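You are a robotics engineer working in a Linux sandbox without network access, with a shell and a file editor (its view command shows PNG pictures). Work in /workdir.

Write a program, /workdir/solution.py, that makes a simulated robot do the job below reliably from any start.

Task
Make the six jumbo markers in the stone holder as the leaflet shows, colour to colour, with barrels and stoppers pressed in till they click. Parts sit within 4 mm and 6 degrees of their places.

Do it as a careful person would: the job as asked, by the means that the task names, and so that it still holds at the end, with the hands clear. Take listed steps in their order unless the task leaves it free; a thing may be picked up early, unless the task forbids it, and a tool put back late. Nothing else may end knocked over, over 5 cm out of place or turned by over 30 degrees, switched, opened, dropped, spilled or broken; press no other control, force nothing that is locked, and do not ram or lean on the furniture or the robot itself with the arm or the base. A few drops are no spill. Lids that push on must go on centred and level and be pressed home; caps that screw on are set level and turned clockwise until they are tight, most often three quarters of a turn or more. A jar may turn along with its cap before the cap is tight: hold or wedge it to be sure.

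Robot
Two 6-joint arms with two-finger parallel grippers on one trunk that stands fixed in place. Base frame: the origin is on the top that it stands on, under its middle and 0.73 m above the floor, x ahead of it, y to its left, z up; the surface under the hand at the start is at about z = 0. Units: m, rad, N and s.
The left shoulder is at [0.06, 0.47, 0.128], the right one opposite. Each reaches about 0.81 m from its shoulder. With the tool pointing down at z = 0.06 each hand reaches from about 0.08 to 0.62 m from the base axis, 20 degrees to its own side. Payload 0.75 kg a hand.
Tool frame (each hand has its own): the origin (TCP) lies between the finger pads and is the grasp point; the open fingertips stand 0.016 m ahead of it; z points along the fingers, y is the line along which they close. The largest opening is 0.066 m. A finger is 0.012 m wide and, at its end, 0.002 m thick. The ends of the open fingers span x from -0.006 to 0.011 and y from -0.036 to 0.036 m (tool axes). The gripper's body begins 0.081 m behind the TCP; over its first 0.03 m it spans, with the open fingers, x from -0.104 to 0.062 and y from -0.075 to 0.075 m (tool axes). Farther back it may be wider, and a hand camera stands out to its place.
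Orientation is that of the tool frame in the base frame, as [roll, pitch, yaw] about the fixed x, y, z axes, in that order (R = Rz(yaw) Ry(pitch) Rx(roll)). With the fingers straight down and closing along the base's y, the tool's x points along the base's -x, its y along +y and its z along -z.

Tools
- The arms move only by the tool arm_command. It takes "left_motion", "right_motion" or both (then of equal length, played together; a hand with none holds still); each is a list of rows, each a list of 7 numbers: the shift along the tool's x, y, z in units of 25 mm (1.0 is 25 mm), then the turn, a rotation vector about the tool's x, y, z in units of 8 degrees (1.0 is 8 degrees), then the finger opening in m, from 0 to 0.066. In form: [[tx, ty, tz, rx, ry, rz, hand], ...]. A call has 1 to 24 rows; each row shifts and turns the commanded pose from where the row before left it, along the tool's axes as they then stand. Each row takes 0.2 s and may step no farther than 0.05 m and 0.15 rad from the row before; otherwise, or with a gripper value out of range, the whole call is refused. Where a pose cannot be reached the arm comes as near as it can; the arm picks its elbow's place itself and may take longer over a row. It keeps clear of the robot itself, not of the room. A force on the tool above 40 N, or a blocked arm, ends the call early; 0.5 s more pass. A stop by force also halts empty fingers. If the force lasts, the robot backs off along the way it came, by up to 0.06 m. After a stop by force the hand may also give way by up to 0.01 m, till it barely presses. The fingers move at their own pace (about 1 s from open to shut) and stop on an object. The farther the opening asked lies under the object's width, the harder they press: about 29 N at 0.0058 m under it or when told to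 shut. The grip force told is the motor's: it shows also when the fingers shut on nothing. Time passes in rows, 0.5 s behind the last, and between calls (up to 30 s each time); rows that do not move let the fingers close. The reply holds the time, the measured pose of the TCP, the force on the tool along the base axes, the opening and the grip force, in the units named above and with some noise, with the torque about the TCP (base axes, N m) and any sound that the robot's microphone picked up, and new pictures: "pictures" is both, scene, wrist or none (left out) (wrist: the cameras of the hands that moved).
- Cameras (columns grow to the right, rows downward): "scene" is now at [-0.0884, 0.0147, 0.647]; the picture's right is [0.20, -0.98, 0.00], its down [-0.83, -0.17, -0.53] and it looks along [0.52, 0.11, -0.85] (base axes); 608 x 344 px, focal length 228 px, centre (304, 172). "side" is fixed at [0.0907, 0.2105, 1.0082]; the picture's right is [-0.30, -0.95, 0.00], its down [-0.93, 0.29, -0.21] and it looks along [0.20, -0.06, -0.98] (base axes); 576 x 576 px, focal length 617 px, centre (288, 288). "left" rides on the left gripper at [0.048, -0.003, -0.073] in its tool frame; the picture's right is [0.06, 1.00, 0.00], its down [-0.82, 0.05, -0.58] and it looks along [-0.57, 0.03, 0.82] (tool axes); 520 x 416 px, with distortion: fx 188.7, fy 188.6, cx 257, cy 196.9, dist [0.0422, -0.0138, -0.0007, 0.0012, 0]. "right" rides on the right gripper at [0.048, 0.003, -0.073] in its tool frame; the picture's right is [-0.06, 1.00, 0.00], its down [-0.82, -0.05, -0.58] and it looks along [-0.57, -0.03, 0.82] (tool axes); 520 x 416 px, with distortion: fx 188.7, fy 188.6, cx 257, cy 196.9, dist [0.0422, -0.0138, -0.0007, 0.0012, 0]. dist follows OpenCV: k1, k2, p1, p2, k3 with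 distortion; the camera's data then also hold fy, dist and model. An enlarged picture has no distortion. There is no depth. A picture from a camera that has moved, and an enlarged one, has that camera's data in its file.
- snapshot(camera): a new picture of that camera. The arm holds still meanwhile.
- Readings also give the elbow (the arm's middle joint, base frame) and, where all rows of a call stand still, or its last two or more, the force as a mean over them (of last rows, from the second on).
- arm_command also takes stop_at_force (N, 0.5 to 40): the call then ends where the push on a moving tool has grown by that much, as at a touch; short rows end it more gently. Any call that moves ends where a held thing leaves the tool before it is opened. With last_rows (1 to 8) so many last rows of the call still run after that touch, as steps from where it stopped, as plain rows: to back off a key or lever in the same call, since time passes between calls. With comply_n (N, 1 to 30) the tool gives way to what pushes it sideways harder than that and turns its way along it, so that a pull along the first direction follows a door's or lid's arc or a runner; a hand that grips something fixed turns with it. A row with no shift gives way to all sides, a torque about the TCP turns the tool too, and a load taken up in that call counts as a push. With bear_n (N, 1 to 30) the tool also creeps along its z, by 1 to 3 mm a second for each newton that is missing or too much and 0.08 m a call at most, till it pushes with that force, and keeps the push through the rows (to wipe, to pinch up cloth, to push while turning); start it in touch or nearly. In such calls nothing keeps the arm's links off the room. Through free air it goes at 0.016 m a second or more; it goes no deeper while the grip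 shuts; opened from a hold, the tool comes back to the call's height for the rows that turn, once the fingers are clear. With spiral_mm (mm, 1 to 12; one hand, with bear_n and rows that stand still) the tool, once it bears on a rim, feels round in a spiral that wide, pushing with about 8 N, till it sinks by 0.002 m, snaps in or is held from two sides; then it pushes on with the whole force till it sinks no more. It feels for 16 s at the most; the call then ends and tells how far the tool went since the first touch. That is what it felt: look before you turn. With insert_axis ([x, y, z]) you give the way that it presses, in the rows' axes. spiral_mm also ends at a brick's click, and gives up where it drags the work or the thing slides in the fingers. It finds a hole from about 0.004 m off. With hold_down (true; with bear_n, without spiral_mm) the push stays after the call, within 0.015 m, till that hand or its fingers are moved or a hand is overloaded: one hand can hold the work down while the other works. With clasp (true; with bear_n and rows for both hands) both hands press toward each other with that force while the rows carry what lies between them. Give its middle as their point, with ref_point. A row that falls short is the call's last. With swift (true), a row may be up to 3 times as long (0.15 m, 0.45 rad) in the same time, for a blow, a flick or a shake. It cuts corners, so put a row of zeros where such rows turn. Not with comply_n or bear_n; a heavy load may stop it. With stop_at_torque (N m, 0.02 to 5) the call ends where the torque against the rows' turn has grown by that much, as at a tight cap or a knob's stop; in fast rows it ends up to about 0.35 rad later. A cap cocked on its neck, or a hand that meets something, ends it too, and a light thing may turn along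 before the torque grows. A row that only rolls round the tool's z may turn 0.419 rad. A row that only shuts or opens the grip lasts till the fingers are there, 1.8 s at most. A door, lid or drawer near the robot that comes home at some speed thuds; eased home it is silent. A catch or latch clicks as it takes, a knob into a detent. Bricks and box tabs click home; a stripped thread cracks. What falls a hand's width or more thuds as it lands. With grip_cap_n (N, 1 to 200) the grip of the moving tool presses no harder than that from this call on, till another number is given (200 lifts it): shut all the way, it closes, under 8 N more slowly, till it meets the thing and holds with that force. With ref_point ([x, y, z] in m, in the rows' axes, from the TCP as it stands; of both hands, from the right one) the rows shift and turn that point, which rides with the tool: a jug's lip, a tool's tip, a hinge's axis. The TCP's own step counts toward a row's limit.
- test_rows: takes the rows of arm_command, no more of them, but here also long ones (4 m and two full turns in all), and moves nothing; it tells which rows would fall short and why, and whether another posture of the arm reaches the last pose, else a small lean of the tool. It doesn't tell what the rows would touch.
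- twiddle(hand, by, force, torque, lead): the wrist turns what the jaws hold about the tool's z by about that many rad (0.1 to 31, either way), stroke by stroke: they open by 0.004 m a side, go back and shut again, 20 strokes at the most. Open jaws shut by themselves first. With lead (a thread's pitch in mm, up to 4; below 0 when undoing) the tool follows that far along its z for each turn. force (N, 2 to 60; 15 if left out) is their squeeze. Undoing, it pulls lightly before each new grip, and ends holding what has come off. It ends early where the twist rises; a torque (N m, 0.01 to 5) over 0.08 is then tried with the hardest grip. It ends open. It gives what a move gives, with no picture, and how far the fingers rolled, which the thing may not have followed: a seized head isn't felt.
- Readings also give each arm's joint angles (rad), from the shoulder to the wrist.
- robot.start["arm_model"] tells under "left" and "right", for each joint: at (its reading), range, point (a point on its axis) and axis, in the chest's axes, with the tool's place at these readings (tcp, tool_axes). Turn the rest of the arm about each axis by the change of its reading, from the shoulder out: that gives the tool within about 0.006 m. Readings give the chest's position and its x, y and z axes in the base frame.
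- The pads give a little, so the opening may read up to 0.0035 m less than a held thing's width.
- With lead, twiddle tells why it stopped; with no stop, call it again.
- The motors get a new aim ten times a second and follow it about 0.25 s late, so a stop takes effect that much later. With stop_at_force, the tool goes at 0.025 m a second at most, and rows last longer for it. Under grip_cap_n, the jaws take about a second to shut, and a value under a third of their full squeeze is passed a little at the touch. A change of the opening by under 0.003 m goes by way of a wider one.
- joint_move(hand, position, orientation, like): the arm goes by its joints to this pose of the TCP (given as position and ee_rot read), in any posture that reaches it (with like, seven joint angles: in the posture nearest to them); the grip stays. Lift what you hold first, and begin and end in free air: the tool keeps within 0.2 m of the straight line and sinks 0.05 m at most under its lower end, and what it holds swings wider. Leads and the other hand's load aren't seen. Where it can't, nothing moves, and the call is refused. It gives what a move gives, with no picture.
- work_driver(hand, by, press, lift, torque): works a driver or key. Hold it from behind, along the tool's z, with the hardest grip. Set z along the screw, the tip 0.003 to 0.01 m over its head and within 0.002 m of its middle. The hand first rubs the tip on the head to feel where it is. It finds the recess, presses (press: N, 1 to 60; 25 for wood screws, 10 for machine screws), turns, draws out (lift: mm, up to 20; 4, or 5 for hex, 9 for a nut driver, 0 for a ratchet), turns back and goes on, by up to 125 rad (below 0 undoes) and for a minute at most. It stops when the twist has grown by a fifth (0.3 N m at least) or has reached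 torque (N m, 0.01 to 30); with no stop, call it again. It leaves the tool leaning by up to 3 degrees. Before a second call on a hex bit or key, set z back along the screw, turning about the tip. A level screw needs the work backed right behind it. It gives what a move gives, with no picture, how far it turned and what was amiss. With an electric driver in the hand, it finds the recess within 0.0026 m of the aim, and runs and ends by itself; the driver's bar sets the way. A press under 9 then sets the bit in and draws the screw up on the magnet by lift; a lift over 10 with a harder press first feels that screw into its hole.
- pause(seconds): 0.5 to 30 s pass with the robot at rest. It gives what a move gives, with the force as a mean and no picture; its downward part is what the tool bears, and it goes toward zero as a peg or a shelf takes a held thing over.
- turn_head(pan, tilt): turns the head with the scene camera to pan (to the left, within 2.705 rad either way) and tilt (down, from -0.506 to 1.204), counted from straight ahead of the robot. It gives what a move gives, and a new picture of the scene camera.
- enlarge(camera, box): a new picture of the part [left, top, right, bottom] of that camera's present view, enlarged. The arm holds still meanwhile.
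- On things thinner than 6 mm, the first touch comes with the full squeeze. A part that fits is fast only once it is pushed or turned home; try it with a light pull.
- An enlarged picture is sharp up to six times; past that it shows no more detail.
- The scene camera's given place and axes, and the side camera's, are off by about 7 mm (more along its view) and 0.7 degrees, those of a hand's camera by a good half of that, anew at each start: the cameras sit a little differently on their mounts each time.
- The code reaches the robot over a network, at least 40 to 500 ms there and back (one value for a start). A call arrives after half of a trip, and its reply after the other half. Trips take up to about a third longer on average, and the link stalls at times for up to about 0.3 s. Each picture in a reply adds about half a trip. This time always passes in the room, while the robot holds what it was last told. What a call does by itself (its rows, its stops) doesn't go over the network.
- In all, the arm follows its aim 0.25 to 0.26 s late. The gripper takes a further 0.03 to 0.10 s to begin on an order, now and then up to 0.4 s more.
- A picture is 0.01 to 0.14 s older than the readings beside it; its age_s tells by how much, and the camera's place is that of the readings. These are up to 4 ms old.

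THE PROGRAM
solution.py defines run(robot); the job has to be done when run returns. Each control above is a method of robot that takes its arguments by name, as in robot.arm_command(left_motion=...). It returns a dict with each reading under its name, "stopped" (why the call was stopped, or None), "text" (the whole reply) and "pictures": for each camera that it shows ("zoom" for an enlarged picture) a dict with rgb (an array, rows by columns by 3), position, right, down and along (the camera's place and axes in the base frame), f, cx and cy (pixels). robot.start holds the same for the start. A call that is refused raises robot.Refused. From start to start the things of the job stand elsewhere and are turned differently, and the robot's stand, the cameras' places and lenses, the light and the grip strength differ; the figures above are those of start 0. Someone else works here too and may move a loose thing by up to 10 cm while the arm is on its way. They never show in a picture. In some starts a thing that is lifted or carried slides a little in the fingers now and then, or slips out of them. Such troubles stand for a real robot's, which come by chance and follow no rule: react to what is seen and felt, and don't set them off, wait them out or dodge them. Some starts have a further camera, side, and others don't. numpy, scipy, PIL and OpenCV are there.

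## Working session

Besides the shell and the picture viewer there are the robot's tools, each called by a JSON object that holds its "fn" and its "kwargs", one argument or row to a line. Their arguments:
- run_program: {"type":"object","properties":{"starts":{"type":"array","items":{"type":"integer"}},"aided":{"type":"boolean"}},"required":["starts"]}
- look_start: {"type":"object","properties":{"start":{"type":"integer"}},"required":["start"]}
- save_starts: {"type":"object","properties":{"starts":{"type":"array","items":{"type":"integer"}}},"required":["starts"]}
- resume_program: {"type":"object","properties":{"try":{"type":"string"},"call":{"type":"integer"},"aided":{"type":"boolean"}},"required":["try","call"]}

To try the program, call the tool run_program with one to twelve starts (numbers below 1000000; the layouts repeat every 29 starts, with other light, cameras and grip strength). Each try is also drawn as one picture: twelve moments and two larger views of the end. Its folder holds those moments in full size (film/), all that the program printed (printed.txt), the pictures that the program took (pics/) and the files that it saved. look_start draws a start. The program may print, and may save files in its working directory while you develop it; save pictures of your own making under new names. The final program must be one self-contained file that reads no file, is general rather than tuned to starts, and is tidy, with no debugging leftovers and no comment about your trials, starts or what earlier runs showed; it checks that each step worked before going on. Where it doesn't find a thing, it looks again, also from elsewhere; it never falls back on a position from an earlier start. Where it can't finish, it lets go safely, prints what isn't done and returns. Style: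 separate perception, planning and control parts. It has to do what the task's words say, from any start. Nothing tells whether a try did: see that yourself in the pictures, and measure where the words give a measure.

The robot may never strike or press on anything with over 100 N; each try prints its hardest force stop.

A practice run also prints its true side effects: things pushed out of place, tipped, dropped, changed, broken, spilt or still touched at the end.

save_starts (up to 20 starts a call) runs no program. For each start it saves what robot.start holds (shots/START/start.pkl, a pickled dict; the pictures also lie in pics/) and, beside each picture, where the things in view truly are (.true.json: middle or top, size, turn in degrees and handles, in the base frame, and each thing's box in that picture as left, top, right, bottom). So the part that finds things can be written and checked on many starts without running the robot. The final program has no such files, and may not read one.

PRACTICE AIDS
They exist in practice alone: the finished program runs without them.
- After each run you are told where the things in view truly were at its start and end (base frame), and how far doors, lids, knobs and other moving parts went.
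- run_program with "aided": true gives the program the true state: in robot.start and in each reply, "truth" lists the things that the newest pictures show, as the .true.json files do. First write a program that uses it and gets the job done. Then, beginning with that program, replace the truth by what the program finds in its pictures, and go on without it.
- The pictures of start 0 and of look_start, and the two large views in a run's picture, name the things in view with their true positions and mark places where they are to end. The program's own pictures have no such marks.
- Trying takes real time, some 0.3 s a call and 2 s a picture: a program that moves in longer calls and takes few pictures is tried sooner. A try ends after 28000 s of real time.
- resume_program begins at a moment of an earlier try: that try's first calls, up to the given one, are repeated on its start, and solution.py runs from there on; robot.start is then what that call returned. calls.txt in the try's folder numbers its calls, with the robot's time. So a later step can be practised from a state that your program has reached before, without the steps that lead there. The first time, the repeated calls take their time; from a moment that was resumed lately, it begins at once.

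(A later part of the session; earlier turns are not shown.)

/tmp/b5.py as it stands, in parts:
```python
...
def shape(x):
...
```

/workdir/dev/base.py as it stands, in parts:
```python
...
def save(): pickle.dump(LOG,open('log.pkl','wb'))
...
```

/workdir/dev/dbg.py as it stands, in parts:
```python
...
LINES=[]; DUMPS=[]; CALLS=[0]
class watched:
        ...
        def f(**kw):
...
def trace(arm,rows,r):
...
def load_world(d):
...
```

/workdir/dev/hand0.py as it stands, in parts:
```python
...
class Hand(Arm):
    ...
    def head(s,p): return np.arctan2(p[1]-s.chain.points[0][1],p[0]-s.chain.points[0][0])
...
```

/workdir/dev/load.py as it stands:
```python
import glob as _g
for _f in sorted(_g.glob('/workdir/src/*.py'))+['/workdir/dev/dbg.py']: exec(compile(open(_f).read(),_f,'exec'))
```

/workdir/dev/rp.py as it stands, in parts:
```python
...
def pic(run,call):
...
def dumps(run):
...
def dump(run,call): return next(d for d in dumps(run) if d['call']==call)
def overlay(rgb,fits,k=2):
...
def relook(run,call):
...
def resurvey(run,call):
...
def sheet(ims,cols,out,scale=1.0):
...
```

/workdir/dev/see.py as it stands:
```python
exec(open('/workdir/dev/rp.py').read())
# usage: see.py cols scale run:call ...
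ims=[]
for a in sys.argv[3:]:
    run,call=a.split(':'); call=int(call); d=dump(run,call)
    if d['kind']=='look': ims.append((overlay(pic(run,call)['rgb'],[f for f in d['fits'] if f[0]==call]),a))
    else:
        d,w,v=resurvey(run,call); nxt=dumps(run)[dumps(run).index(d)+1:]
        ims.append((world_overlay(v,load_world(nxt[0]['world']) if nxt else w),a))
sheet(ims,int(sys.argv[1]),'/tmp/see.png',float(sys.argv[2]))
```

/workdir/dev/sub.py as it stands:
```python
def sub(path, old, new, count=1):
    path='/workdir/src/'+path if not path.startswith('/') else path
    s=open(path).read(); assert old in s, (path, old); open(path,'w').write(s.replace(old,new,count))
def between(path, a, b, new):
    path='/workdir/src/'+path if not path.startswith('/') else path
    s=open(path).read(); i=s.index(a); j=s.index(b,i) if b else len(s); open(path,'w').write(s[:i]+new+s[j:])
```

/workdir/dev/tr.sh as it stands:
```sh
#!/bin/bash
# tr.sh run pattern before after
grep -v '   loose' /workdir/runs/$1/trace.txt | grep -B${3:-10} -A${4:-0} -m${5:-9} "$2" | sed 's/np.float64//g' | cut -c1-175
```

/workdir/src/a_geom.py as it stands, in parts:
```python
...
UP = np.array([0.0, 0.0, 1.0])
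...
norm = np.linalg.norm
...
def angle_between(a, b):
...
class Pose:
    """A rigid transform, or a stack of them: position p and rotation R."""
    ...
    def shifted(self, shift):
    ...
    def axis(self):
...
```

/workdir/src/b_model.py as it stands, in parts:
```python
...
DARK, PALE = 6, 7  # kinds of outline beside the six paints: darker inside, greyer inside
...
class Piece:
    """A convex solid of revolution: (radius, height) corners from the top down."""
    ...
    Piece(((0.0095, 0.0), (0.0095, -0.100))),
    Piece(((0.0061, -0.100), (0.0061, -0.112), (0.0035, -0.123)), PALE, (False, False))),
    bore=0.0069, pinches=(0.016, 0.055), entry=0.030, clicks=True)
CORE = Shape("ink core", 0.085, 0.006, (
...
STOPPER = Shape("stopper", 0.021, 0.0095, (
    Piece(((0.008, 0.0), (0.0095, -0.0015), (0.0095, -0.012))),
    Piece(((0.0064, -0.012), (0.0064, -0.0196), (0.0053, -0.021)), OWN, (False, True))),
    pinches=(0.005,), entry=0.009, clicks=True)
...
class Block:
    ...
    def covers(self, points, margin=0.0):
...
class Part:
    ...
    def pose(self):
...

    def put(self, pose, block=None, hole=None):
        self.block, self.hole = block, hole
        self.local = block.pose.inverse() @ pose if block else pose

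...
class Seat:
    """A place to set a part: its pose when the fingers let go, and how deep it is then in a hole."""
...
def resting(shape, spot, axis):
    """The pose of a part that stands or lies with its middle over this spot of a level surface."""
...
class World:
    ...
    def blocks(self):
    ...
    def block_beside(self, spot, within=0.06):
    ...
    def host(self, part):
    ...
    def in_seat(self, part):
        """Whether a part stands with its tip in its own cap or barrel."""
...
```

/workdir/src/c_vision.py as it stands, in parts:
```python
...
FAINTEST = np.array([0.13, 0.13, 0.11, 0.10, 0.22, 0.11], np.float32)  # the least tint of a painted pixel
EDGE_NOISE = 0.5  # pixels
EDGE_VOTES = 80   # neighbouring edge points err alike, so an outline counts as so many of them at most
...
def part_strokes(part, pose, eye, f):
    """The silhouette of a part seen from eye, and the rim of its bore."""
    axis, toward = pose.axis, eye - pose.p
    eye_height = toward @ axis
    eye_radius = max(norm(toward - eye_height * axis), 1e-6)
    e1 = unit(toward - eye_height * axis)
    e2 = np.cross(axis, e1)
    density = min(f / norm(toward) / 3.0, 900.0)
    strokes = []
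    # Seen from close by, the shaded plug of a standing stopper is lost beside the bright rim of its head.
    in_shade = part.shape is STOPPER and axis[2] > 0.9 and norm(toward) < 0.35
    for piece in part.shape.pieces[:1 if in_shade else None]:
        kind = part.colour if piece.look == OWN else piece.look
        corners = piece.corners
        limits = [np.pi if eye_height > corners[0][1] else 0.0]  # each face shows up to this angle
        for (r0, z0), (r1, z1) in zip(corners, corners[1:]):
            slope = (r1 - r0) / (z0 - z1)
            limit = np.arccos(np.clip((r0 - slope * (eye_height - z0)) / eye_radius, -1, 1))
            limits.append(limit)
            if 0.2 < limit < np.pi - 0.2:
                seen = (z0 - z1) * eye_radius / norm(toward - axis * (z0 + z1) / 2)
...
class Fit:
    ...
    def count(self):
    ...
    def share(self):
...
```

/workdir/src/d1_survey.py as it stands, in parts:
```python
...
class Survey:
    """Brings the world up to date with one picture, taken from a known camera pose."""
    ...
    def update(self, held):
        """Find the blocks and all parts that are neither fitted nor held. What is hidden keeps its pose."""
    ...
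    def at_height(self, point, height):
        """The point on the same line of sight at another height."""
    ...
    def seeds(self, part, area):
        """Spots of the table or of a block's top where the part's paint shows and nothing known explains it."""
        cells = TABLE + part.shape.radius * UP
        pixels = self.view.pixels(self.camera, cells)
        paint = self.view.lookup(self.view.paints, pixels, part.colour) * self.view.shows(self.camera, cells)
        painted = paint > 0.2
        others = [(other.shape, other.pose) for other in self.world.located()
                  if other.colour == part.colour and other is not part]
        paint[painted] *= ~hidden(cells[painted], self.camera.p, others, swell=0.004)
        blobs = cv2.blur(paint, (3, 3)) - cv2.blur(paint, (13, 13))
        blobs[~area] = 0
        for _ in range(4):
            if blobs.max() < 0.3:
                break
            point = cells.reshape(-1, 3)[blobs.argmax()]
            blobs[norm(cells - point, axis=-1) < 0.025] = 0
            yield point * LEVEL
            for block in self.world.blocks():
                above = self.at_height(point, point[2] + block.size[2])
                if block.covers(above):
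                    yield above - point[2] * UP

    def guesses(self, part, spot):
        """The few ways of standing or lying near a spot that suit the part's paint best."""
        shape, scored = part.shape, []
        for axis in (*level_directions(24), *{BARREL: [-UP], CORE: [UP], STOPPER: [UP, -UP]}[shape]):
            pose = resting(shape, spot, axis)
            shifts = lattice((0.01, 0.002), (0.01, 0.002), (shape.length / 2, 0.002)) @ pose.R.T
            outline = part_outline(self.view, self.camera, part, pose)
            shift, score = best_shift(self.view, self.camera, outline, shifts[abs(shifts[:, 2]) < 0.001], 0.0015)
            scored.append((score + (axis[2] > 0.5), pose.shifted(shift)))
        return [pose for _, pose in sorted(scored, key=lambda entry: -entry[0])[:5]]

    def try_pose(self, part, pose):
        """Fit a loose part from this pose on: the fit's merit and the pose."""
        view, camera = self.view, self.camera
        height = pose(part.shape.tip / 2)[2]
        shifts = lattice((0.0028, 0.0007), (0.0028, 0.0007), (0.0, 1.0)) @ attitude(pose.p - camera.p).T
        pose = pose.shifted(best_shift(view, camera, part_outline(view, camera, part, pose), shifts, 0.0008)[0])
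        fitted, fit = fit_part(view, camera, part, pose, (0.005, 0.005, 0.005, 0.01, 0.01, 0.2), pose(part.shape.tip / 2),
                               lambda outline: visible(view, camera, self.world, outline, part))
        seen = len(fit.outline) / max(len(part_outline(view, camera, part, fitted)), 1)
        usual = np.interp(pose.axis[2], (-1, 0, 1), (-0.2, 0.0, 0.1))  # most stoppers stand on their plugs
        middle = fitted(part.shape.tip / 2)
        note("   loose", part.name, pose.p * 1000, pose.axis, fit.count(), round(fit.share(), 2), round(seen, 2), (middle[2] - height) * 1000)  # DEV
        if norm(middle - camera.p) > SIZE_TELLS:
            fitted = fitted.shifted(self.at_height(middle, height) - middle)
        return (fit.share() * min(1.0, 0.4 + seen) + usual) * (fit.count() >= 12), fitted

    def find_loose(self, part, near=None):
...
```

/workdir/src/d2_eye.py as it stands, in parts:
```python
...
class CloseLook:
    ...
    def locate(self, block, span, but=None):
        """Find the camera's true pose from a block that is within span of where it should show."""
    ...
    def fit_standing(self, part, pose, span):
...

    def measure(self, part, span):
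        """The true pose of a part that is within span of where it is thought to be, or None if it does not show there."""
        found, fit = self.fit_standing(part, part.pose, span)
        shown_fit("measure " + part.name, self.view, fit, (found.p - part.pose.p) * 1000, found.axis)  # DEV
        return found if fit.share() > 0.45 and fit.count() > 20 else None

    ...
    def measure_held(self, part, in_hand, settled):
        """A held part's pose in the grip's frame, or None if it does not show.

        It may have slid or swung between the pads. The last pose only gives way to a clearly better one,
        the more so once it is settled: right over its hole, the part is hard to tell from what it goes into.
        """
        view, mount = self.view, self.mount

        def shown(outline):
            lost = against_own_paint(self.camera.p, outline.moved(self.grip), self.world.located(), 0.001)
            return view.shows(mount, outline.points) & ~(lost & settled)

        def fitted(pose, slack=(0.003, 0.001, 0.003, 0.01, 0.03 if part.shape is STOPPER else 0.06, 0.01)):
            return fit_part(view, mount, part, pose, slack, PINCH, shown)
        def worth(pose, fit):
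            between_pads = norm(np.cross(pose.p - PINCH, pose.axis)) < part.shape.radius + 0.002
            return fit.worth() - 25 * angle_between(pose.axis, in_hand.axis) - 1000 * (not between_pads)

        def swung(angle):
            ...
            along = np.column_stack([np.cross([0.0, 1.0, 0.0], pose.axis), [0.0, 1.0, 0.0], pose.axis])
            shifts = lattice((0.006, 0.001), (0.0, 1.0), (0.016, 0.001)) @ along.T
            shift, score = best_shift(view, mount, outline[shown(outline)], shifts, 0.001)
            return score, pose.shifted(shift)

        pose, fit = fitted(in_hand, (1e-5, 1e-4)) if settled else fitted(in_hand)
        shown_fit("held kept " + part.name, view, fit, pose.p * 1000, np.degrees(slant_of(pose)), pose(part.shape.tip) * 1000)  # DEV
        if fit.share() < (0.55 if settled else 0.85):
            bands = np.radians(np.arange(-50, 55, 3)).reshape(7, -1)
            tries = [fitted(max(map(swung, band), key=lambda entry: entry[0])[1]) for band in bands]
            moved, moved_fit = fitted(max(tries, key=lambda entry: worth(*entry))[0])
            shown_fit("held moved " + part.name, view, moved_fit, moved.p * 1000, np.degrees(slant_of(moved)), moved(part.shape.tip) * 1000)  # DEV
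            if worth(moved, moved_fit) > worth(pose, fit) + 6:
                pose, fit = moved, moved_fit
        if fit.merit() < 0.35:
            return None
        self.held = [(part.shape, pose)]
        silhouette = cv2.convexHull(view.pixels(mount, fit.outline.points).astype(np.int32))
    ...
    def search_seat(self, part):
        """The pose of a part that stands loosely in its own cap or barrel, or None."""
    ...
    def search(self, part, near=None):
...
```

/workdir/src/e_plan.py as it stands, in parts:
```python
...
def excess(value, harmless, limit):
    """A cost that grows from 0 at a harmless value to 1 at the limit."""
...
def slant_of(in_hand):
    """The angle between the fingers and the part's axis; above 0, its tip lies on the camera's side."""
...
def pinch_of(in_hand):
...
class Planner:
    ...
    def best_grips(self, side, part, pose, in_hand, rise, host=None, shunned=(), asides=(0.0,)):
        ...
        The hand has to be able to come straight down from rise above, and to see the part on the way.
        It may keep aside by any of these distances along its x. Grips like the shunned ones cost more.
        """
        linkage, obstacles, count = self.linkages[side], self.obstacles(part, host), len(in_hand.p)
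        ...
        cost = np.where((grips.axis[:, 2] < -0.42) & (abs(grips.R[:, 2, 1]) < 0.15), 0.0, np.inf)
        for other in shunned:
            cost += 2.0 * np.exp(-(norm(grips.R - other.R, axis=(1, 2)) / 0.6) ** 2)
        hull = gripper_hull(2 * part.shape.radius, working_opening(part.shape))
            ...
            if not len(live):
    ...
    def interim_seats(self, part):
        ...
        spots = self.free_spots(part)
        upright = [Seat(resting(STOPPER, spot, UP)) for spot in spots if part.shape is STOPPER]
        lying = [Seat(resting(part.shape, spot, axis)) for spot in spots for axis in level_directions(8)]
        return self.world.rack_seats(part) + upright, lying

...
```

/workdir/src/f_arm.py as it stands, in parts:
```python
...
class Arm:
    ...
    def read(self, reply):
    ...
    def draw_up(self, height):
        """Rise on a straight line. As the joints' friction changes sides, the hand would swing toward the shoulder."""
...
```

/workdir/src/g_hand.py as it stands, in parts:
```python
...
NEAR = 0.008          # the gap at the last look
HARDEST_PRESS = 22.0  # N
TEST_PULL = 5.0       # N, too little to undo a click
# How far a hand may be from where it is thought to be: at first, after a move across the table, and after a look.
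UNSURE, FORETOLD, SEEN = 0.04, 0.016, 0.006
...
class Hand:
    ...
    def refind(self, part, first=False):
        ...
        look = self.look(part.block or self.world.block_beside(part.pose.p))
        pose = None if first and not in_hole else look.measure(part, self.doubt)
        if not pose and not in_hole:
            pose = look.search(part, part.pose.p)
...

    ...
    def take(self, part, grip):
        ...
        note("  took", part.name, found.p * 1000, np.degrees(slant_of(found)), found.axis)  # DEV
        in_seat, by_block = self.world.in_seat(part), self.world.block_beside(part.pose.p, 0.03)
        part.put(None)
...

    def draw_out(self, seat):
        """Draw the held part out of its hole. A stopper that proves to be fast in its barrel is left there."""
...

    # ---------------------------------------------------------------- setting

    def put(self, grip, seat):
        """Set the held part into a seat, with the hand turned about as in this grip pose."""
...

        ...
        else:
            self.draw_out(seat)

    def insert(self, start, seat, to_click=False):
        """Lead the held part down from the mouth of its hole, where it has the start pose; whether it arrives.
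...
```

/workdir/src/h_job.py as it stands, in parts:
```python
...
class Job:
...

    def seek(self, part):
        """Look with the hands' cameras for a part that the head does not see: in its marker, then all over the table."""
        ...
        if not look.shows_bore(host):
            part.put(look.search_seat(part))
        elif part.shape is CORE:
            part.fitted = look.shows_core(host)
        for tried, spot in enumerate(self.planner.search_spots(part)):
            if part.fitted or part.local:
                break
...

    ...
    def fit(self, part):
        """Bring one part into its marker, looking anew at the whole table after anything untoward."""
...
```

```bash
cd /workdir; dev/tr.sh 020_start1044 "met something" 19 0 2 | cut -c1-150 | grep -v "offset\|found"
```

```text
      [l #886 t=1441.5 n=1 p=[278.1 -44.1 114.7] e=[ 0.98 -0.03  2.1 ] a=0.4 f=[-4.   9.  -0.2] w=34.4]  
      [l #887 t=1442.5 n=2 p=[279.5 -46.6  67. ] e=[ 1.91 -1.4   6.73] a=0.3 f=[ 0.9 -1.3  2.5] w=34.4]  
  LOOK #888 left span 0.006
    locate core rack 27 1.0 [-0.07 -0.15 -0.01] [-0.06  0.04 -0.01] 1
    measure red stopper 28 0.5 [ 0.   -0.85 -1.46] [-0.    0.02  1.  ]
  eased [0. 1.] -1.8168694398422673 -4.624637655437162
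      [l #889 t=1444.1 n=1 p=[277.7 -41.8  40.1] e=[ 1.79  0.02 -0.8 ] a=0.7 f=[ 3.5 -7.1  2. ] w=34.4]  
      [l #890 t=1444.9 n=1 p=[278.2 -43.1  40. ] e=[ 2.3  -0.22  3.69] a=0.4 f=[0.3 0.4 1.6] w=34.4]  
      [l #891 t=1445.7 n=1 p=[277.7 -44.3  37.8] e=[ 2.06 -1.52  6.02] a=0.3 f=[ 1.4 -2.4  2.4] w=34.4]  
      [l #892 t=1446.5 n=1 p=[277.2 -42.2  31.4] e=[ 1.62 -0.73  2.93] a=0.3 f=[ 1.6 -3.1  3.1] w=34.4]  
  lowered 0 [ 0.47 -0.68  0.37]
  LOOK #893 left span 0.006
    locate core rack 13 1.0 [-0.22  0.1   0.91] [-0.05 -0.08 -0.1 ] 1
    measure red stopper 26 0.49 [ 1.29 -2.74 -3.2 ] [0.01 0.03 1.  ]
      [l #894 t=1448.2 n=1 p=[277.3 -42.4  22.8] e=[0.14 2.15 3.05] a=0.8 f=[-3.8  9.8  1.5] w=34.4]  
      [l #895 t=1449.0 n=1 p=[278.6 -45.9  21.7] e=[-0.09  1.65  5.96] a=0.8 f=[-5.5 14.7  4.4] w=34.6]  
      [l #896 t=1449.9 n=1 p=[278.8 -46.3  21.6] e=[-0.06  1.14  9.25] a=0.9 f=[-4.8 13.5  8.5] w=34.8]  
TROUBLE the left hand met something on its way down 
--
      [r #926 t=1527.6 n=1 p=[276.9 -43.  111.7] e=[ 1.21  2.09 -3.27] a=0.9 f=[2.6 6.1 0.5] w=33.6]  
      [r #927 t=1528.6 n=2 p=[276.8 -43.8  69.2] e=[1.11 1.29 6.28] a=0.6 f=[0.9 1.3 2.4] w=33.6]  
  LOOK #928 right span 0.006
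    locate core rack 26 1.0 [0.08 0.3  0.18] [-0.09  0.09  0.09] 1
    measure red stopper 31 0.55 [ 0.09 -1.43 -2.91] [0.   0.02 1.  ]
  eased [-0.5  1. ] -1.6274755351948171 -4.883392727030224
      [r #929 t=1530.1 n=1 p=[275.6 -43.8  48.9] e=[1.28 1.15 5.97] a=1.0 f=[-0.4  0.   2.3] w=33.6]  
      [r #930 t=1530.9 n=1 p=[275.3 -43.7  40. ] e=[1.16 1.26 5.96] a=0.7 f=[0.6 0.4 2.2] w=33.6]  
      [r #931 t=1531.7 n=1 p=[275.6 -43.3  35.9] e=[1.48 1.71 5.85] a=0.7 f=[0.6 1.3 1.9] w=33.6]  
      [r #932 t=1532.5 n=1 p=[275.4 -43.9  32.9] e=[1.45 1.36 4.85] a=0.7 f=[-0.4  0.9  2. ] w=33.6]  
  lowered 0 [-0.14  0.1  -0.16]
  LOOK #933 right span 0.006
    locate core rack 14 1.0 [-0.21  0.28  0.53] [-0.    0.03  0.02] 1
    measure red stopper 35 0.6 [ 0.07 -2.77 -3.15] [0.01 0.02 1.  ]
      [r #934 t=1533.9 n=1 p=[274.7 -45.9  24.5] e=[0.81 1.76 5.43] a=0.6 f=[0.1 1.6 1.8] w=33.6]  
      [r #935 t=1534.7 n=1 p=[274.9 -44.8  21.3] e=[0.69 3.19 6.59] a=0.7 f=[-0.1  0.   7. ] w=33.6]  
      [r #936 t=1535.5 n=1 p=[275.  -44.8  21.3] e=[0.39 4.83 9.19] a=0.9 f=[ 0.4  3.5 12.7] w=33.8]  
TROUBLE the right hand met something on its way down 
```

```bash
cd /workdir; export OMP_NUM_THREADS=1 OPENBLAS_NUM_THREADS=1; python3 dev/see.py 2 0.6 020_start1044:888 020_start1044:893 020_start1044:928 020_start1044:933; grep -A3 "TAKE red stopper" runs/020_start1044/trace.txt | grep TAKE;  grep -E "red stopper" runs/020_start1044/trace.txt | grep -v loose | cut -c1-120 | tail -22
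```

```text
TAKE red stopper left 6.7 [ 0.28 -0.04  0.02] [-0. -0.  1.]
TAKE red stopper right 6.4 [ 0.28 -0.04  0.02] [-0. -0.  1.]
TAKE red stopper right 6.4 [ 0.28 -0.04  0.02] [-0. -0.  1.]
TAKE red stopper left 6.6 [ 0.28 -0.04  0.02] [-0. -0.  1.]
TAKE red stopper right 6.4 [ 0.28 -0.04  0.02] [-0. -0.  1.]
  found red stopper 0.92 [0.92, 0.59, 0.56, 0.52, 0.46]
    measure red stopper 30 0.54 [ 0.27 -1.08 -1.68] [-0.    0.02  1.  ]
NOWAY red stopper [ 0.28 -0.05  0.01] [-0.    0.02  1.  ]
SEEK red stopper [ 0.28 -0.05  0.  ]
  found red stopper 0.99 [0.99, 0.72, 0.62, 0.62, 0.61]
TAKE red stopper right 6.4 [ 0.28 -0.04  0.02] [-0. -0.  1.]
  found red stopper 0.75 [0.75, 0.57, 0.47, 0.46, 0.45]
    measure red stopper 31 0.55 [ 0.09 -1.43 -2.91] [0.   0.02 1.  ]
    measure red stopper 35 0.6 [ 0.07 -2.77 -3.15] [0.01 0.02 1.  ]
  found red stopper 0.83 [0.83, 0.5, 0.46, 0.41, 0.39, 0.0, 0.0, 0.0]
TAKE red stopper left 6.6 [ 0.28 -0.04  0.02] [-0. -0.  1.]
  found red stopper 1.05 [1.05, 0.71, 0.71, 0.71, 0.6]
    measure red stopper 60 1.0 [ 0.27 -0.38 -0.91] [-0. -0.  1.]
    measure red stopper 61 0.95 [-0.12  0.81  0.96] [-0.01 -0.01  1.  ]
  took red stopper [-4.33  0.78  6.22] 10.436675815698068 [-0.18 -0.01 -0.98]
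PUT red stopper left 1.7 final
    held kept red stopper 43 0.91 [-5.45  0.05  8.68] 10.8 [-1.51  0.1  29.31]
    held kept red stopper 46 0.94 [-5.5   0.    8.51] 11.91 [-1.17  0.2  29.06]
    held kept red stopper 22 1.0 [-5.5   0.    8.51] 11.91 [-1.16  0.2  29.06]
    measure red stopper 44 0.94 [-0.    0.16 -0.13] [0. 0. 1.]
  SEATED red stopper [-104.52    0.47  152.29] [-0.  0.  1.]
```

View /tmp/see.png

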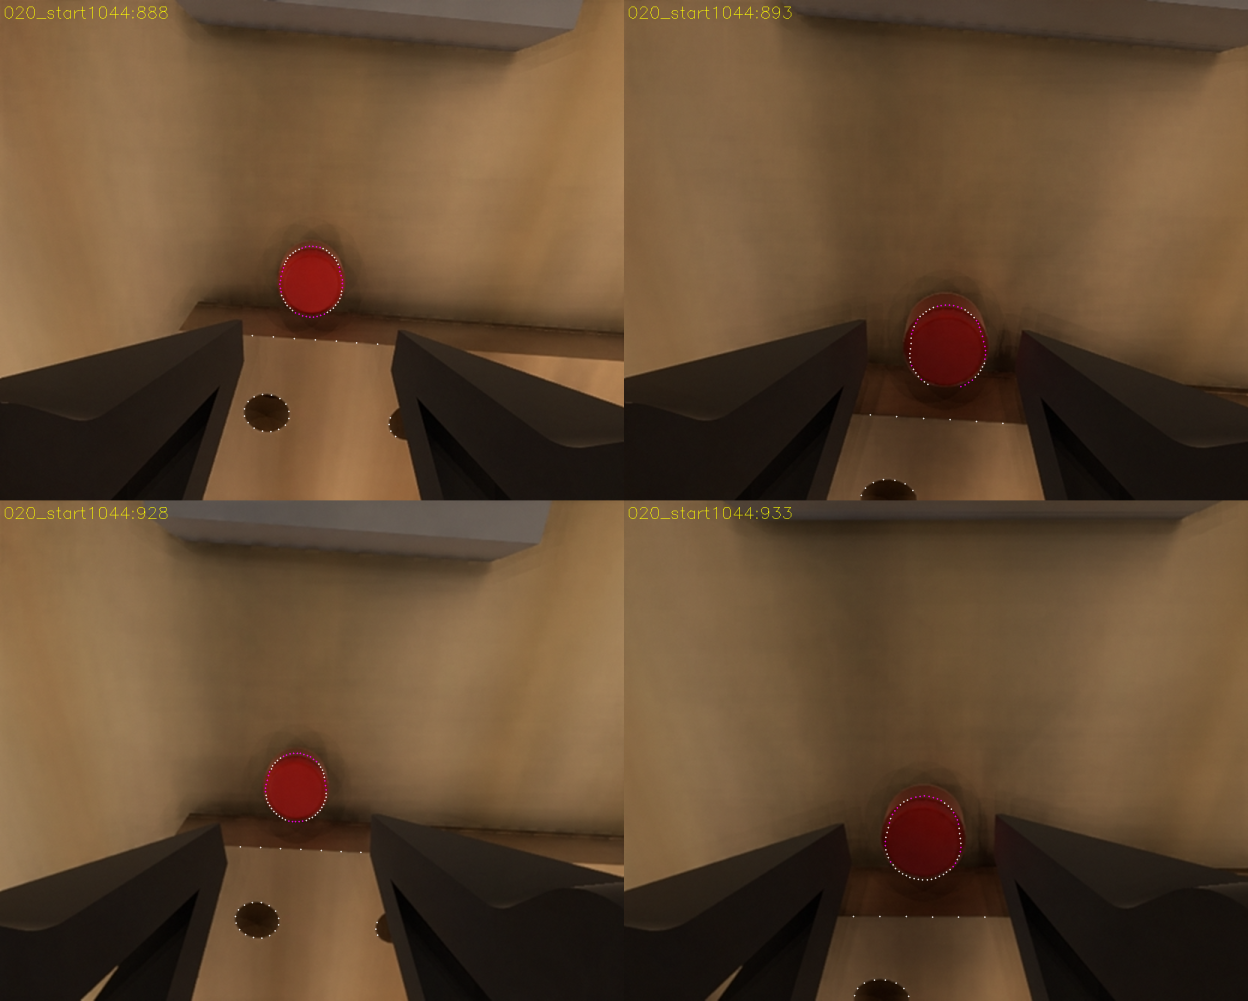

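```bash
cd /workdir; export OMP_NUM_THREADS=1 OPENBLAS_NUM_THREADS=1; cat > /tmp/v4.py <<'EOF'
exec(open('/workdir/dev/rp.py').read())
import glob,re
cases=[]
for run in sorted(os.path.basename(r) for r in glob.glob('/workdir/runs/0[12][089]_start10*')):
    tr=open(f'/workdir/runs/{run}/trace.txt').read().split('\n'); taking=False
    for l in tr:
        if l.startswith('TAKE'): taking='stopper' in l
        if l.startswith(('PUT','  took')): taking=False
        if l.startswith('  LOOK'): call=int(l.split()[1][1:])
        m=re.match(r'\s+measure (\w+ stopper) (\d+) ([\d.]+) \[(.*?)\] \[(.*?)\]',l)
        if m and taking and float(m.group(5).split()[2])>0.9: cases.append((run,call,m.group(1),float(m.group(3)),np.array(m.group(4).split(),float)))
pickle.dump(cases,open('/tmp/stcases.pkl','wb'))
sh=np.array([c[3] for c in cases]); dz=np.array([c[4][2] for c in cases])
print(len(cases))
for a,b in ((0,.6),(.6,.7),(.7,.8),(.8,.9),(.9,.97),(.97,1.1)):
    m=(sh>=a)&(sh<b); print(a,b,m.sum(),dz[m].mean().round(2),dz[m].std().round(2))
ims=[]
for run,call,name,s,dd in sorted(cases,key=lambda c:c[3])[:24]:
    d,w,look=relook(run,call); part=w.named[name]; f=[f for f in d['fits'] if f[1].startswith('measure')][0]
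    c=f[2].mean(0); r=60; im=np.pad(pic(run,call)['rgb'],((r,r),(r,r),(0,0))); x,y=c.astype(int)
    ims.append((overlay(im[y:y+2*r,x:x+2*r],[(0,'m',f[2][::2]-(x-r,y-r),f[3][::2])],2),f'{run[-4:]} {call} {s} {dd[2]}'))
sheet(ims,6,'/tmp/see.png')
EOF
python3 /tmp/v4.py
```

```text
252
0 0.6 17 -0.47 2.36
0.6 0.7 1 -3.15 0.0
0.7 0.8 6 -0.54 2.24
0.8 0.9 16 -0.62 2.2
0.9 0.97 85 -0.39 1.52
0.97 1.1 127 -0.29 1.44
```

View /tmp/see.png

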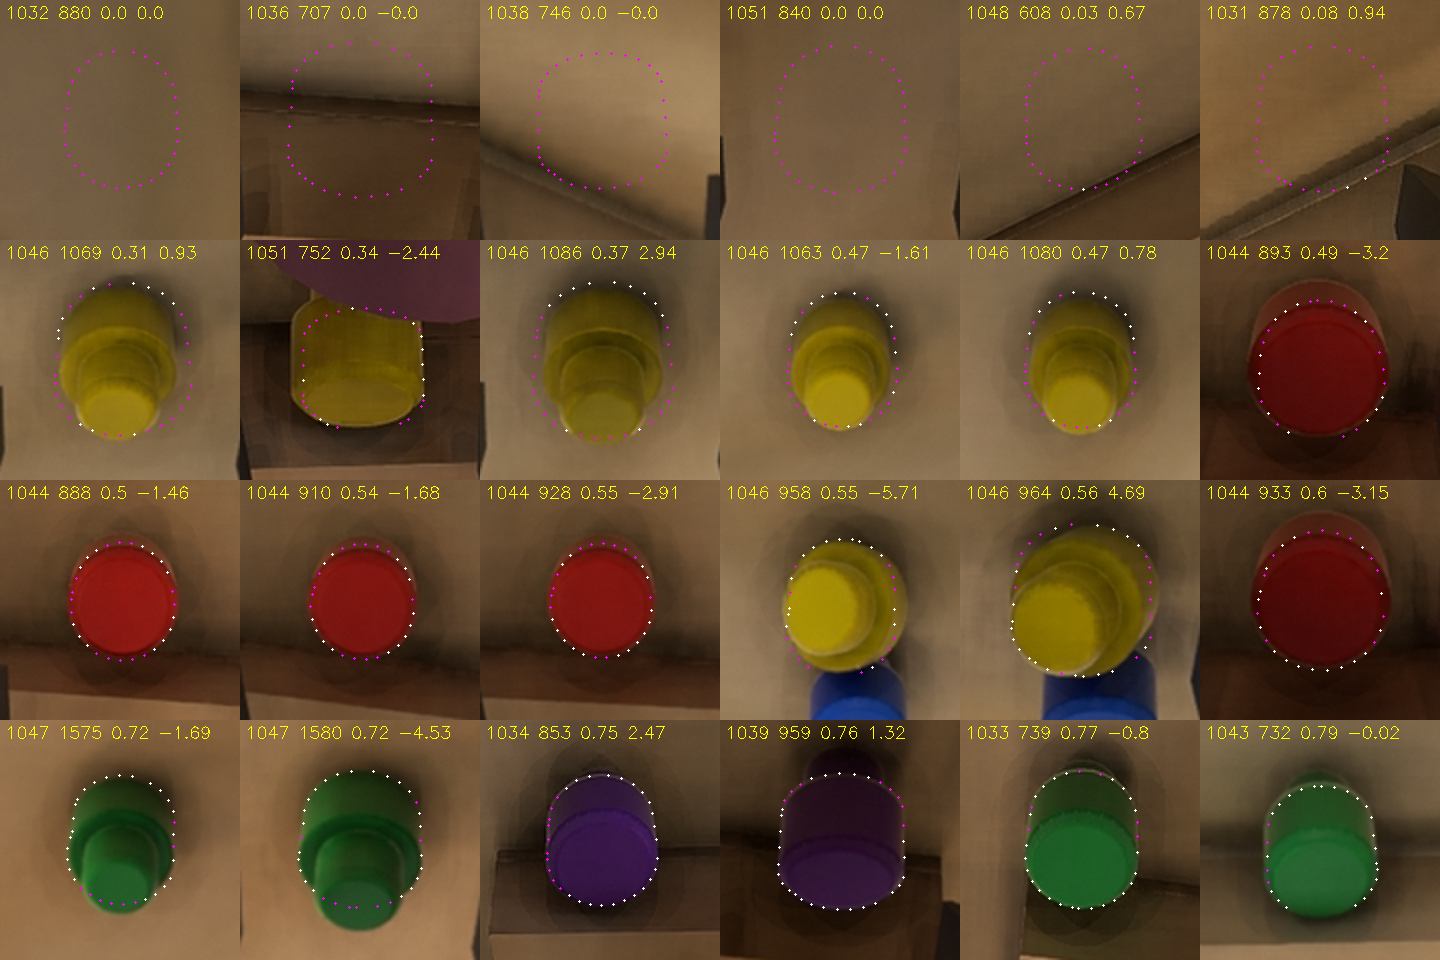

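```bash
cd /workdir; export OMP_NUM_THREADS=1 OPENBLAS_NUM_THREADS=1; cat > /tmp/ed2.py <<'EOF'
import sys; sys.path.insert(0,'dev')
from sub import sub, between
sub('c_vision.py','''    # Seen from close by, the shaded plug of a standing stopper is lost beside the bright rim of its head.
    in_shade = part.shape is STOPPER and axis[2] > 0.9 and norm(toward) < 0.35
    for piece in part.shape.pieces[:1 if in_shade else None]:
''','''    pieces = part.shape.pieces
    if part.shape is STOPPER and axis[2] > 0.9 and norm(toward) < 0.35:
        # From close by, a standing stopper's plug is lost in its shade, and from steeply above, its side in sheen.
        pieces = [Piece(pieces[0].corners[:2 if eye_radius < STEEP[0] * eye_height else None])]
    for piece in pieces:
''')
sub('c_vision.py','EDGE_NOISE = 0.5','STEEP = [0.0]\nEDGE_NOISE = 0.5')
sub('b_model.py','Piece(((0.0061, -0.100), (0.0061, -0.112), (0.0035, -0.123)), PALE','Piece(((0.0065, -0.100), (0.0065, -0.114), (0.004, -0.1215)), PALE')
EOF
python3 /tmp/ed2.py; cat dev/load.py; cat > /tmp/v5.py <<'EOF'
exec(open('/workdir/dev/rp.py').read())
cases=pickle.load(open('/tmp/stcases.pkl','rb')); out=[]
for run,call,name,s,dd in cases:
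    if s<0.1 or (run[-4:] in('1046',) and 'yellow' in name) or (run[-4:]=='1047' and 'green' in name): continue
    d,w,look=relook(run,call); part=w.named[name]
    b=w.named.get(d['block']) if d['block'] else None
    if b: look.locate(b,d['span'])
    t=look.camera.p-part.pose.p; r=[]
    for st in (0.0,9.0):
        STEEP[0]=st; f,fit=look.fit_standing(part,part.pose,0.006); r.append((fit.share(),fit.count(),f.p))
    out.append((norm(t[:2])/t[2],r[0][0],r[1][0],r[1][1],*(1000*(r[1][2]-r[0][2])),1000*r[0][2][2],1000*r[1][2][2],look.located))
o=np.array(out); np.save('/tmp/o5.npy',o)
for a,b in ((0,.15),(.15,.25),(.25,.35),(.35,.45),(.45,.6),(.6,.8),(.8,1.1),(1.1,9)):
    m=(o[:,0]>=a)&(o[:,0]<b)
    if m.any(): print(a,b,m.sum(),'sil',np.percentile(o[m,1],[0,20,50]).round(2),'rim',np.percentile(o[m,2],[0,20,50]).round(2),'z sil',o[m,7].mean().round(1),o[m,7].std().round(1),'z rim',o[m,8].mean().round(1),o[m,8].std().round(1))
print(o[o[:,0]<0.4][:,[0,1,2,3,7,8,9]][np.argsort(o[o[:,0]<0.4][:,0])])
EOF
python3 /tmp/v5.py
```

```text
import glob as _g
for _f in sorted(_g.glob('/workdir/src/*.py'))+['/workdir/dev/dbg.py']: exec(compile(open(_f).read(),_f,'exec'))
0.15 0.25 2 sil [0.94 0.96 0.97] rim [0.75 0.8  0.88] z sil 18.8 0.1 z rim 18.2 0.9
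0.25 0.35 3 sil [0.5  0.51 0.54] rim [0.93 0.96 1.  ] z sil 13.4 0.1 z rim 20.0 0.2
0.35 0.45 2 sil [0.6  0.68 0.8 ] rim [0.94 0.96 0.97] z sil 15.1 5.0 z rim 20.3 0.4
0.45 0.6 5 sil [0.49 0.82 0.92] rim [0.93 0.96 0.96] z sil 44.4 54.1 z rim 47.4 53.4
0.6 0.8 62 sil [0.75 0.94 0.97] rim [0.76 0.89 0.94] z sil 23.0 16.7 z rim 23.6 16.8
0.8 1.1 78 sil [0.79 0.94 0.98] rim [0.46 0.79 0.9 ] z sil 23.4 14.9 z rim 23.4 15.1
1.1 9 82 sil [0.34 0.91 0.95] rim [0.69 0.76 0.91] z sil 20.9 1.5 z rim 21.8 1.5
[[ 0.15  0.94  0.75 39.   18.91 17.3   0.  ]
 [ 0.19  1.    1.   54.   18.72 19.15  0.  ]
 [ 0.3   0.5   0.93 50.   13.55 20.04  0.14]
 [ 0.32  0.54  1.   54.   13.37 19.71  0.15]
 [ 0.32  0.55  1.   54.   13.25 20.15  0.13]]
```

```bash
cd /workdir; export OMP_NUM_THREADS=1 OPENBLAS_NUM_THREADS=1; cat > /tmp/ed3.py <<'EOF'
import sys; sys.path.insert(0,'dev')
from sub import sub, between
sub('c_vision.py','STEEP = [0.0]\n','')
sub('c_vision.py','STEEP[0] * eye_height','0.55 * eye_height')
sub('c_vision.py','axis[2] > 0.9 and norm(toward) < 0.35:','axis[2] > 0.9 and eye_height > 0 and norm(toward) < 0.35:')
sub('b_model.py','pinches=(0.016, 0.055), entry=0.030','pinches=(0.016, 0.05, 0.078), entry=0.030')
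sub('b_model.py','''        upright = ''' if False else '''    def put(self, pose, block=None, hole=None):''','''    def put(self, pose, block=None, hole=None):''')
# perception of loose parts
sub('d1_survey.py','''            for block in self.world.blocks():
                above = self.at_height(point, point[2] + block.size[2])
                if block.covers(above):
                    yield above - point[2] * UP
''','''            for block in self.world.blocks():
                for height in {block.size[2], block.rim}:
                    above = self.at_height(point, point[2] + height)
                    if block.covers(above):
                        yield above - point[2] * UP
''')
sub('d1_survey.py','''            scored.append((score + (axis[2] > 0.5), pose.shifted(shift)))
        return [pose for _, pose in sorted(scored, key=lambda entry: -entry[0])[:5]]
''','''            scored.append((score + abs(axis[2]), pose.shifted(shift)))
        return [pose for _, pose in sorted(scored, key=lambda entry: -entry[0])[:6]]
''')
sub('d1_survey.py','''        usual = np.interp(pose.axis[2], (-1, 0, 1), (-0.2, 0.0, 0.1))  # most stoppers stand on their plugs
''','''        usual_way_up = -1 if part.local and part.pose.axis[2] < -0.9 else 1  # upright, unless it was seen not to be
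        usual = np.interp(usual_way_up * pose.axis[2], (-1, 0, 1), (-0.2, 0.0, 0.1))
''')
sub('d1_survey.py','''        return (fit.share() * min(1.0, 0.4 + seen) + usual) * (fit.count() >= 12), fitted
''','''        return (fit.share() * min(1.0, 0.4 + seen) + usual - 2 * abs(middle[2] - height)) * (fit.count() >= 12), fitted
''')
sub('d2_eye.py','def measure(self, part, span):','def measure(self, part, span, least_share=0.45):')
sub('d2_eye.py','return found if fit.share() > 0.45 and','return found if fit.share() > least_share and')
sub('g_hand.py','else look.measure(part, self.doubt)\n','else look.measure(part, self.doubt, 0.45 if in_hole else 0.8)\n')
sub('d2_eye.py','''        It may have slid or swung between the pads. The last pose only gives way to a clearly better one,
        the more so once it is settled: right over its hole, the part is hard to tell from what it goes into.
''','''        It may have slid or swung between the pads, and a stopper may have stood on its head. The last pose only
        gives way to a clearly better one, the more so once it is settled: right over its hole, the part is hard
        to tell from what it goes into.
''')
sub('d2_eye.py','''            bands = np.radians(np.arange(-50, 55, 3)).reshape(7, -1)
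''','''            bands = list(np.radians(np.arange(-50, 55, 3)).reshape(7, -1))
            bands += [np.radians(np.arange(165, 196, 5))] * (part.shape is STOPPER and not settled)
''')
sub('d2_eye.py','''            return fit.worth() - 25 * angle_between(pose.axis, in_hand.axis) - 1000 * (not between_pads)
''','''            return fit.worth() - 25 * norm(np.cross(pose.axis, in_hand.axis)) - 1000 * (not between_pads)
''')
# planning
sub('e_plan.py','''        upright = [Seat(resting(STOPPER, spot, UP)) for spot in spots if part.shape is STOPPER]
''','''        upright = [Seat(resting(STOPPER, spot, axis)) for axis in (UP, -UP) for spot in spots if part.shape is STOPPER]
''')
sub('e_plan.py','''        for other in shunned:
''','''        lever = abs(pinch_of(in_hand) - part.shape.length / 2) * norm(pose.axis[:2])  # its weight would turn it in the pads
        cost += 3.0 * excess(lever, 0.03, 0.05)[ways]
        for other in shunned:
''')
# control: clicks tell what is fast
between('g_hand.py','''        in_seat, by_block = self.world.in_seat(part)''','''    # ---------------------------------------------------------------- setting''','''        by_block = self.world.block_beside(part.pose.p, 0.03)
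        part.put(None)
        if by_block:
            arm.draw_up(DRAW)

''')
sub('g_hand.py','            self.draw_out(seat)\n','            arm.draw_up(DRAW)\n')
sub('g_hand.py','TEST_PULL = 5.0       # N, too little to undo a click\n','')
sub('g_hand.py','HARDEST_PRESS = 22.0','DRAW = 0.033          # the straight rise that frees a part from its hole\nHARDEST_PRESS = 22.0')
sub('h_job.py','''            part.put(look.search_seat(part))
''','''            part.put(look.search_seat(part))
            if part.local and part.shape.clicks and self.spare_clicks() > 0:
                part.put(part.pose, host.block, host.hole)
                part.fitted = True
''')
sub('h_job.py','''    def seek(self, part):''','''    def spare_clicks(self):
        """How many more clicks have been heard, and not been undone, than the fitted parts account for."""
        return (sum(hand.arm.clicks for hand in self.hands.values())
                - sum(part.fitted and part.shape.clicks for part in self.world.parts.values()))

    def seek(self, part):''')
EOF
python3 /tmp/ed3.py; cat > /tmp/v6.py <<'EOF'
exec(open('/workdir/dev/rp.py').read())
import time
for run,call in (('020_start1047',1588),('020_start1047',1591)):
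    d,w,look=relook(run,call); part=w.named[d['held']]; LINES.clear()
    p=look.measure_held(part,Pose(*d['in_hand']),False); print(LINES, p and np.degrees(slant_of(p)), p and pinch_of(p))
for run,call,name in (('020_start1047',1572,'green stopper'),('020_start1047',1575,'green stopper'),('020_start1047',1580,'green stopper'),('020_start1045',1291,'blue stopper'),('020_start1045',1296,'blue stopper'),('020_start1046',1063,'yellow stopper'),('020_start1046',1069,'yellow stopper'),('020_start1046',958,'yellow stopper'),('020_start1044',141,'yellow barrel'),('020_start1044',144,'yellow barrel'),('020_start1044',182,'yellow barrel'),('020_start1044',186,'yellow barrel')):
    d,w,look=relook(run,call); part=w.named[name]; LINES.clear(); t=time.time()
    p=look.search(part,part.pose.p); print(call,LINES[-1].replace('np.float64',''), part.pose.axis,p and (p.p*1000,p.axis),round(time.time()-t,1))
EOF
python3 /tmp/v6.py
```

```text
['    held kept green stopper 23 0.44 [0.37 0.17 5.4 ] 15.84 [ 6.1   0.07 25.6 ]', '    held moved green stopper 43 0.88 [ 4.02  0.13 18.97] -162.99 [-2.13  0.18 -1.11]'] -162.98866100804557 0.00784356377008466
['    held kept green stopper 28 0.55 [-0.02  0.23  7.34] 12.78 [ 4.63  0.16 27.82]', '    held moved green stopper 50 1.0 [ 4.07  0.17 19.23] -161.65 [-2.54  0.19 -0.71]'] -161.6543875585196 0.008141703074661874
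1572   found green stopper 0.98 [0.98, 0.63, 0.62, 0.59, 0.55, 0.53] [-0. -0.  1.] (array([ 79.43, 288.06,  21.  ]), array([-0.  ,  0.01,  1.  ])) 0.4
1575   found green stopper 0.63 [0.63, 0.55, 0.55, 0.55, 0.49, 0.46] [ 0. -0.  1.] (array([ 79.21, 279.97,   1.29]), array([-0.01, -0.  , -1.  ])) 0.5
1580   found green stopper 0.69 [0.69, 0.61, 0.55, 0.51, 0.5, 0.33] [0. 0. 1.] (array([ 79.02, 280.45,   2.19]), array([-0.01, -0.  , -1.  ])) 0.5
1291   found blue stopper 0.7 [0.7, 0.63, 0.63, 0.58, 0.47, 0.41] [ 0. -0.  1.] (array([176.45, 100.79,   1.19]), array([ 0., -0., -1.])) 0.5
1296   found blue stopper 0.91 [0.91, 0.75, 0.47, 0.46, 0.4, 0.4] [ 0. -0. -1.] (array([172.29,  96.48,  14.96]), array([-0.02, -0.02, -1.  ])) 0.4
1063   found yellow stopper 0.76 [0.76, 0.59, 0.58, 0.55, 0.48, 0.48] [ 0.   -0.01  1.  ] (array([335.96, 151.77,   2.08]), array([-0.  ,  0.01, -1.  ])) 0.5
1069   found yellow stopper 0.68 [0.68, 0.68, 0.68, 0.53, 0.44, 0.39] [0.   0.01 1.  ] (array([336.98, 152.37,  -0.02]), array([ 0.01,  0.02, -1.  ])) 0.5
958   found yellow stopper 0.79 [0.79, 0.62, 0.47, 0.38, 0.37, 0.13] [0. 0. 1.] (array([357.8 ,   5.14,   8.57]), array([-0.97, -0.22,  0.01])) 0.5
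141   found yellow barrel 0.99 [0.99, 0.99, 0.99, 0.99, 0.99, 0.89, 0.89, 0.89] [ 1.    0.01 -0.  ] (array([459.13, 267.15,  11.75]), array([ 1.  ,  0.  , -0.01])) 4.3
144   found yellow barrel 0.99 [0.99, 0.99, 0.99, 0.99, 0.99, 0.99, 0.87, 0.87] [-1.   -0.    0.01] (array([459.  , 267.26,  11.61]), array([ 1.  ,  0.  , -0.01])) 3.6
182   found yellow barrel 1.0 [1.0, 1.0, 1.0, 1.0, 0.85, 0.85, 0.85, 0.85] [-1.  0.  0.] (array([165.99, 207.55,   7.82]), array([ 1.  , -0.01, -0.  ])) 4.2
186   found yellow barrel 1.0 [1.0, 1.0, 1.0, 1.0, 1.0, 1.0, 0.88, 0.88] [ 1.   -0.01 -0.  ] (array([161.33, 208.5 ,   9.15]), array([ 1.  , -0.01, -0.01])) 4.1
```

```bash
cd /workdir; export OMP_NUM_THREADS=1 OPENBLAS_NUM_THREADS=1; cat > /tmp/v7.py <<'EOF'
exec(open('/workdir/dev/rp.py').read())
import time
run,call,name='020_start1045',1296,'blue stopper'
d,w,look=relook(run,call); part=w.named[name]; LINES.clear()
p=look.search(part,part.pose.p); print('\n'.join(LINES).replace('np.float64',''), look.camera.p)
EOF
python3 /tmp/v7.py; cat > dev/regress.py <<'EOF'
# replays surveys and first looks for loose parts; prints where the present code differs from what the run found
exec(open('/workdir/dev/rp.py').read())
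import re
n=0
for run in sys.argv[1:]:
    D=dumps(run); tr=open(f'/workdir/runs/{run}/trace.txt').read().split('\n'); sought={}
    for l in tr:
        if l.startswith('  LOOK'): call=int(l.split()[1][1:])
        if l.startswith('SURVEY'): call=None
        m=re.match(r'  found (\w+ [\w ]+?) [\d.-]+ \[',l)
        if m and call: sought[call]=m.group(1)
    for d,nx in zip(D,D[1:]):
        after=load_world(nx['world']); res=[]
        if d['kind']=='survey':
            _,w,v=resurvey(run,d['call']); Survey(w,v,v.stated).update([w.named[h] for h in d['held']])
            res=[(p.name,p.pose if p.local else None) for p in w.parts.values() if not p.fitted]
        elif d['call'] in sought:
            _,w,look=relook(run,d['call']); part=w.named[sought[d['call']]]
            if d['block']: look.locate(w.named[d['block']],d['span'])
            if part.local: res=[(part.name,look.search(part,part.pose.p))]
        for name,p in res:
            q=after.named[name]; q=q.pose if q.local else None; n+=1
            if (p is None)!=(q is None) or (p and (abs(p.p[2]-q.p[2])>0.003 or norm(p.p-q.p)>0.017 or p.axis@q.axis<0.95)):
                print(run,d['call'],d['kind'],name,'now',p and (p.p*1000,p.axis),'was',q and (q.p*1000,q.axis))
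print(n,'checked')
EOF
(python3 dev/regress.py 019_start103{5,6,7,8,9} 019_start1040 018_start103{1,2} > /tmp/r1.txt &  python3 dev/regress.py 019_start104{1,2,3,8} 019_start105{1,7} 018_start103{3,4} > /tmp/r2.txt; wait); cat /tmp/r1.txt /tmp/r2.txt | sed 's/array//g' | cut -c1-200
```

```text
   loose blue stopper [172.5  97.5  21. ] [0. 0. 1.] 46 0.96 1.0 -2.2989835400888756
   loose blue stopper [173.87  99.81  -0.  ] [-0. -0. -1.] 59 0.84 0.97 14.950479159166438
   loose blue stopper [176.75 104.86   9.5 ] [0.5  0.87 0.  ] 34 0.5 1.0 -12.787392375771574
   loose blue stopper [178.23 104.44   9.68] [0.71 0.71 0.  ] 29 0.43 1.0 -13.314180491491818
   loose blue stopper [175.35 105.44   9.5 ] [0.26 0.97 0.  ] 33 0.49 1.03 -14.058323865942755
   loose blue stopper [172.23 106.23   9.5 ] [-0.26  0.97  0.  ] 29 0.43 1.0 -12.998593530397342
  found blue stopper 0.91 [0.91, 0.75, 0.47, 0.46, 0.4, 0.4] [0.16 0.07 0.16]
371 checked
019_start1042 760 look yellow stopper now (([268.88,  62.84,  19.76]), ([ 0., -0.,  1.])) was (([269.05,  63.48,  22.93]), ([-0., -0.,  1.]))
019_start1051 752 look yellow stopper now (([ 335.64, -210.48,   21.99]), ([ 0., -0.,  1.])) was None
018_start1034 829 survey purple stopper now (([367.03, 185.45,  38.5 ]), ([0.69, 0.72, 0.  ])) was None
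018_start1034 834 survey purple stopper now (([ 405.54, -205.94,    9.5 ]), ([ 0.87, -0.5 , -0.  ])) was None
352 checked
```

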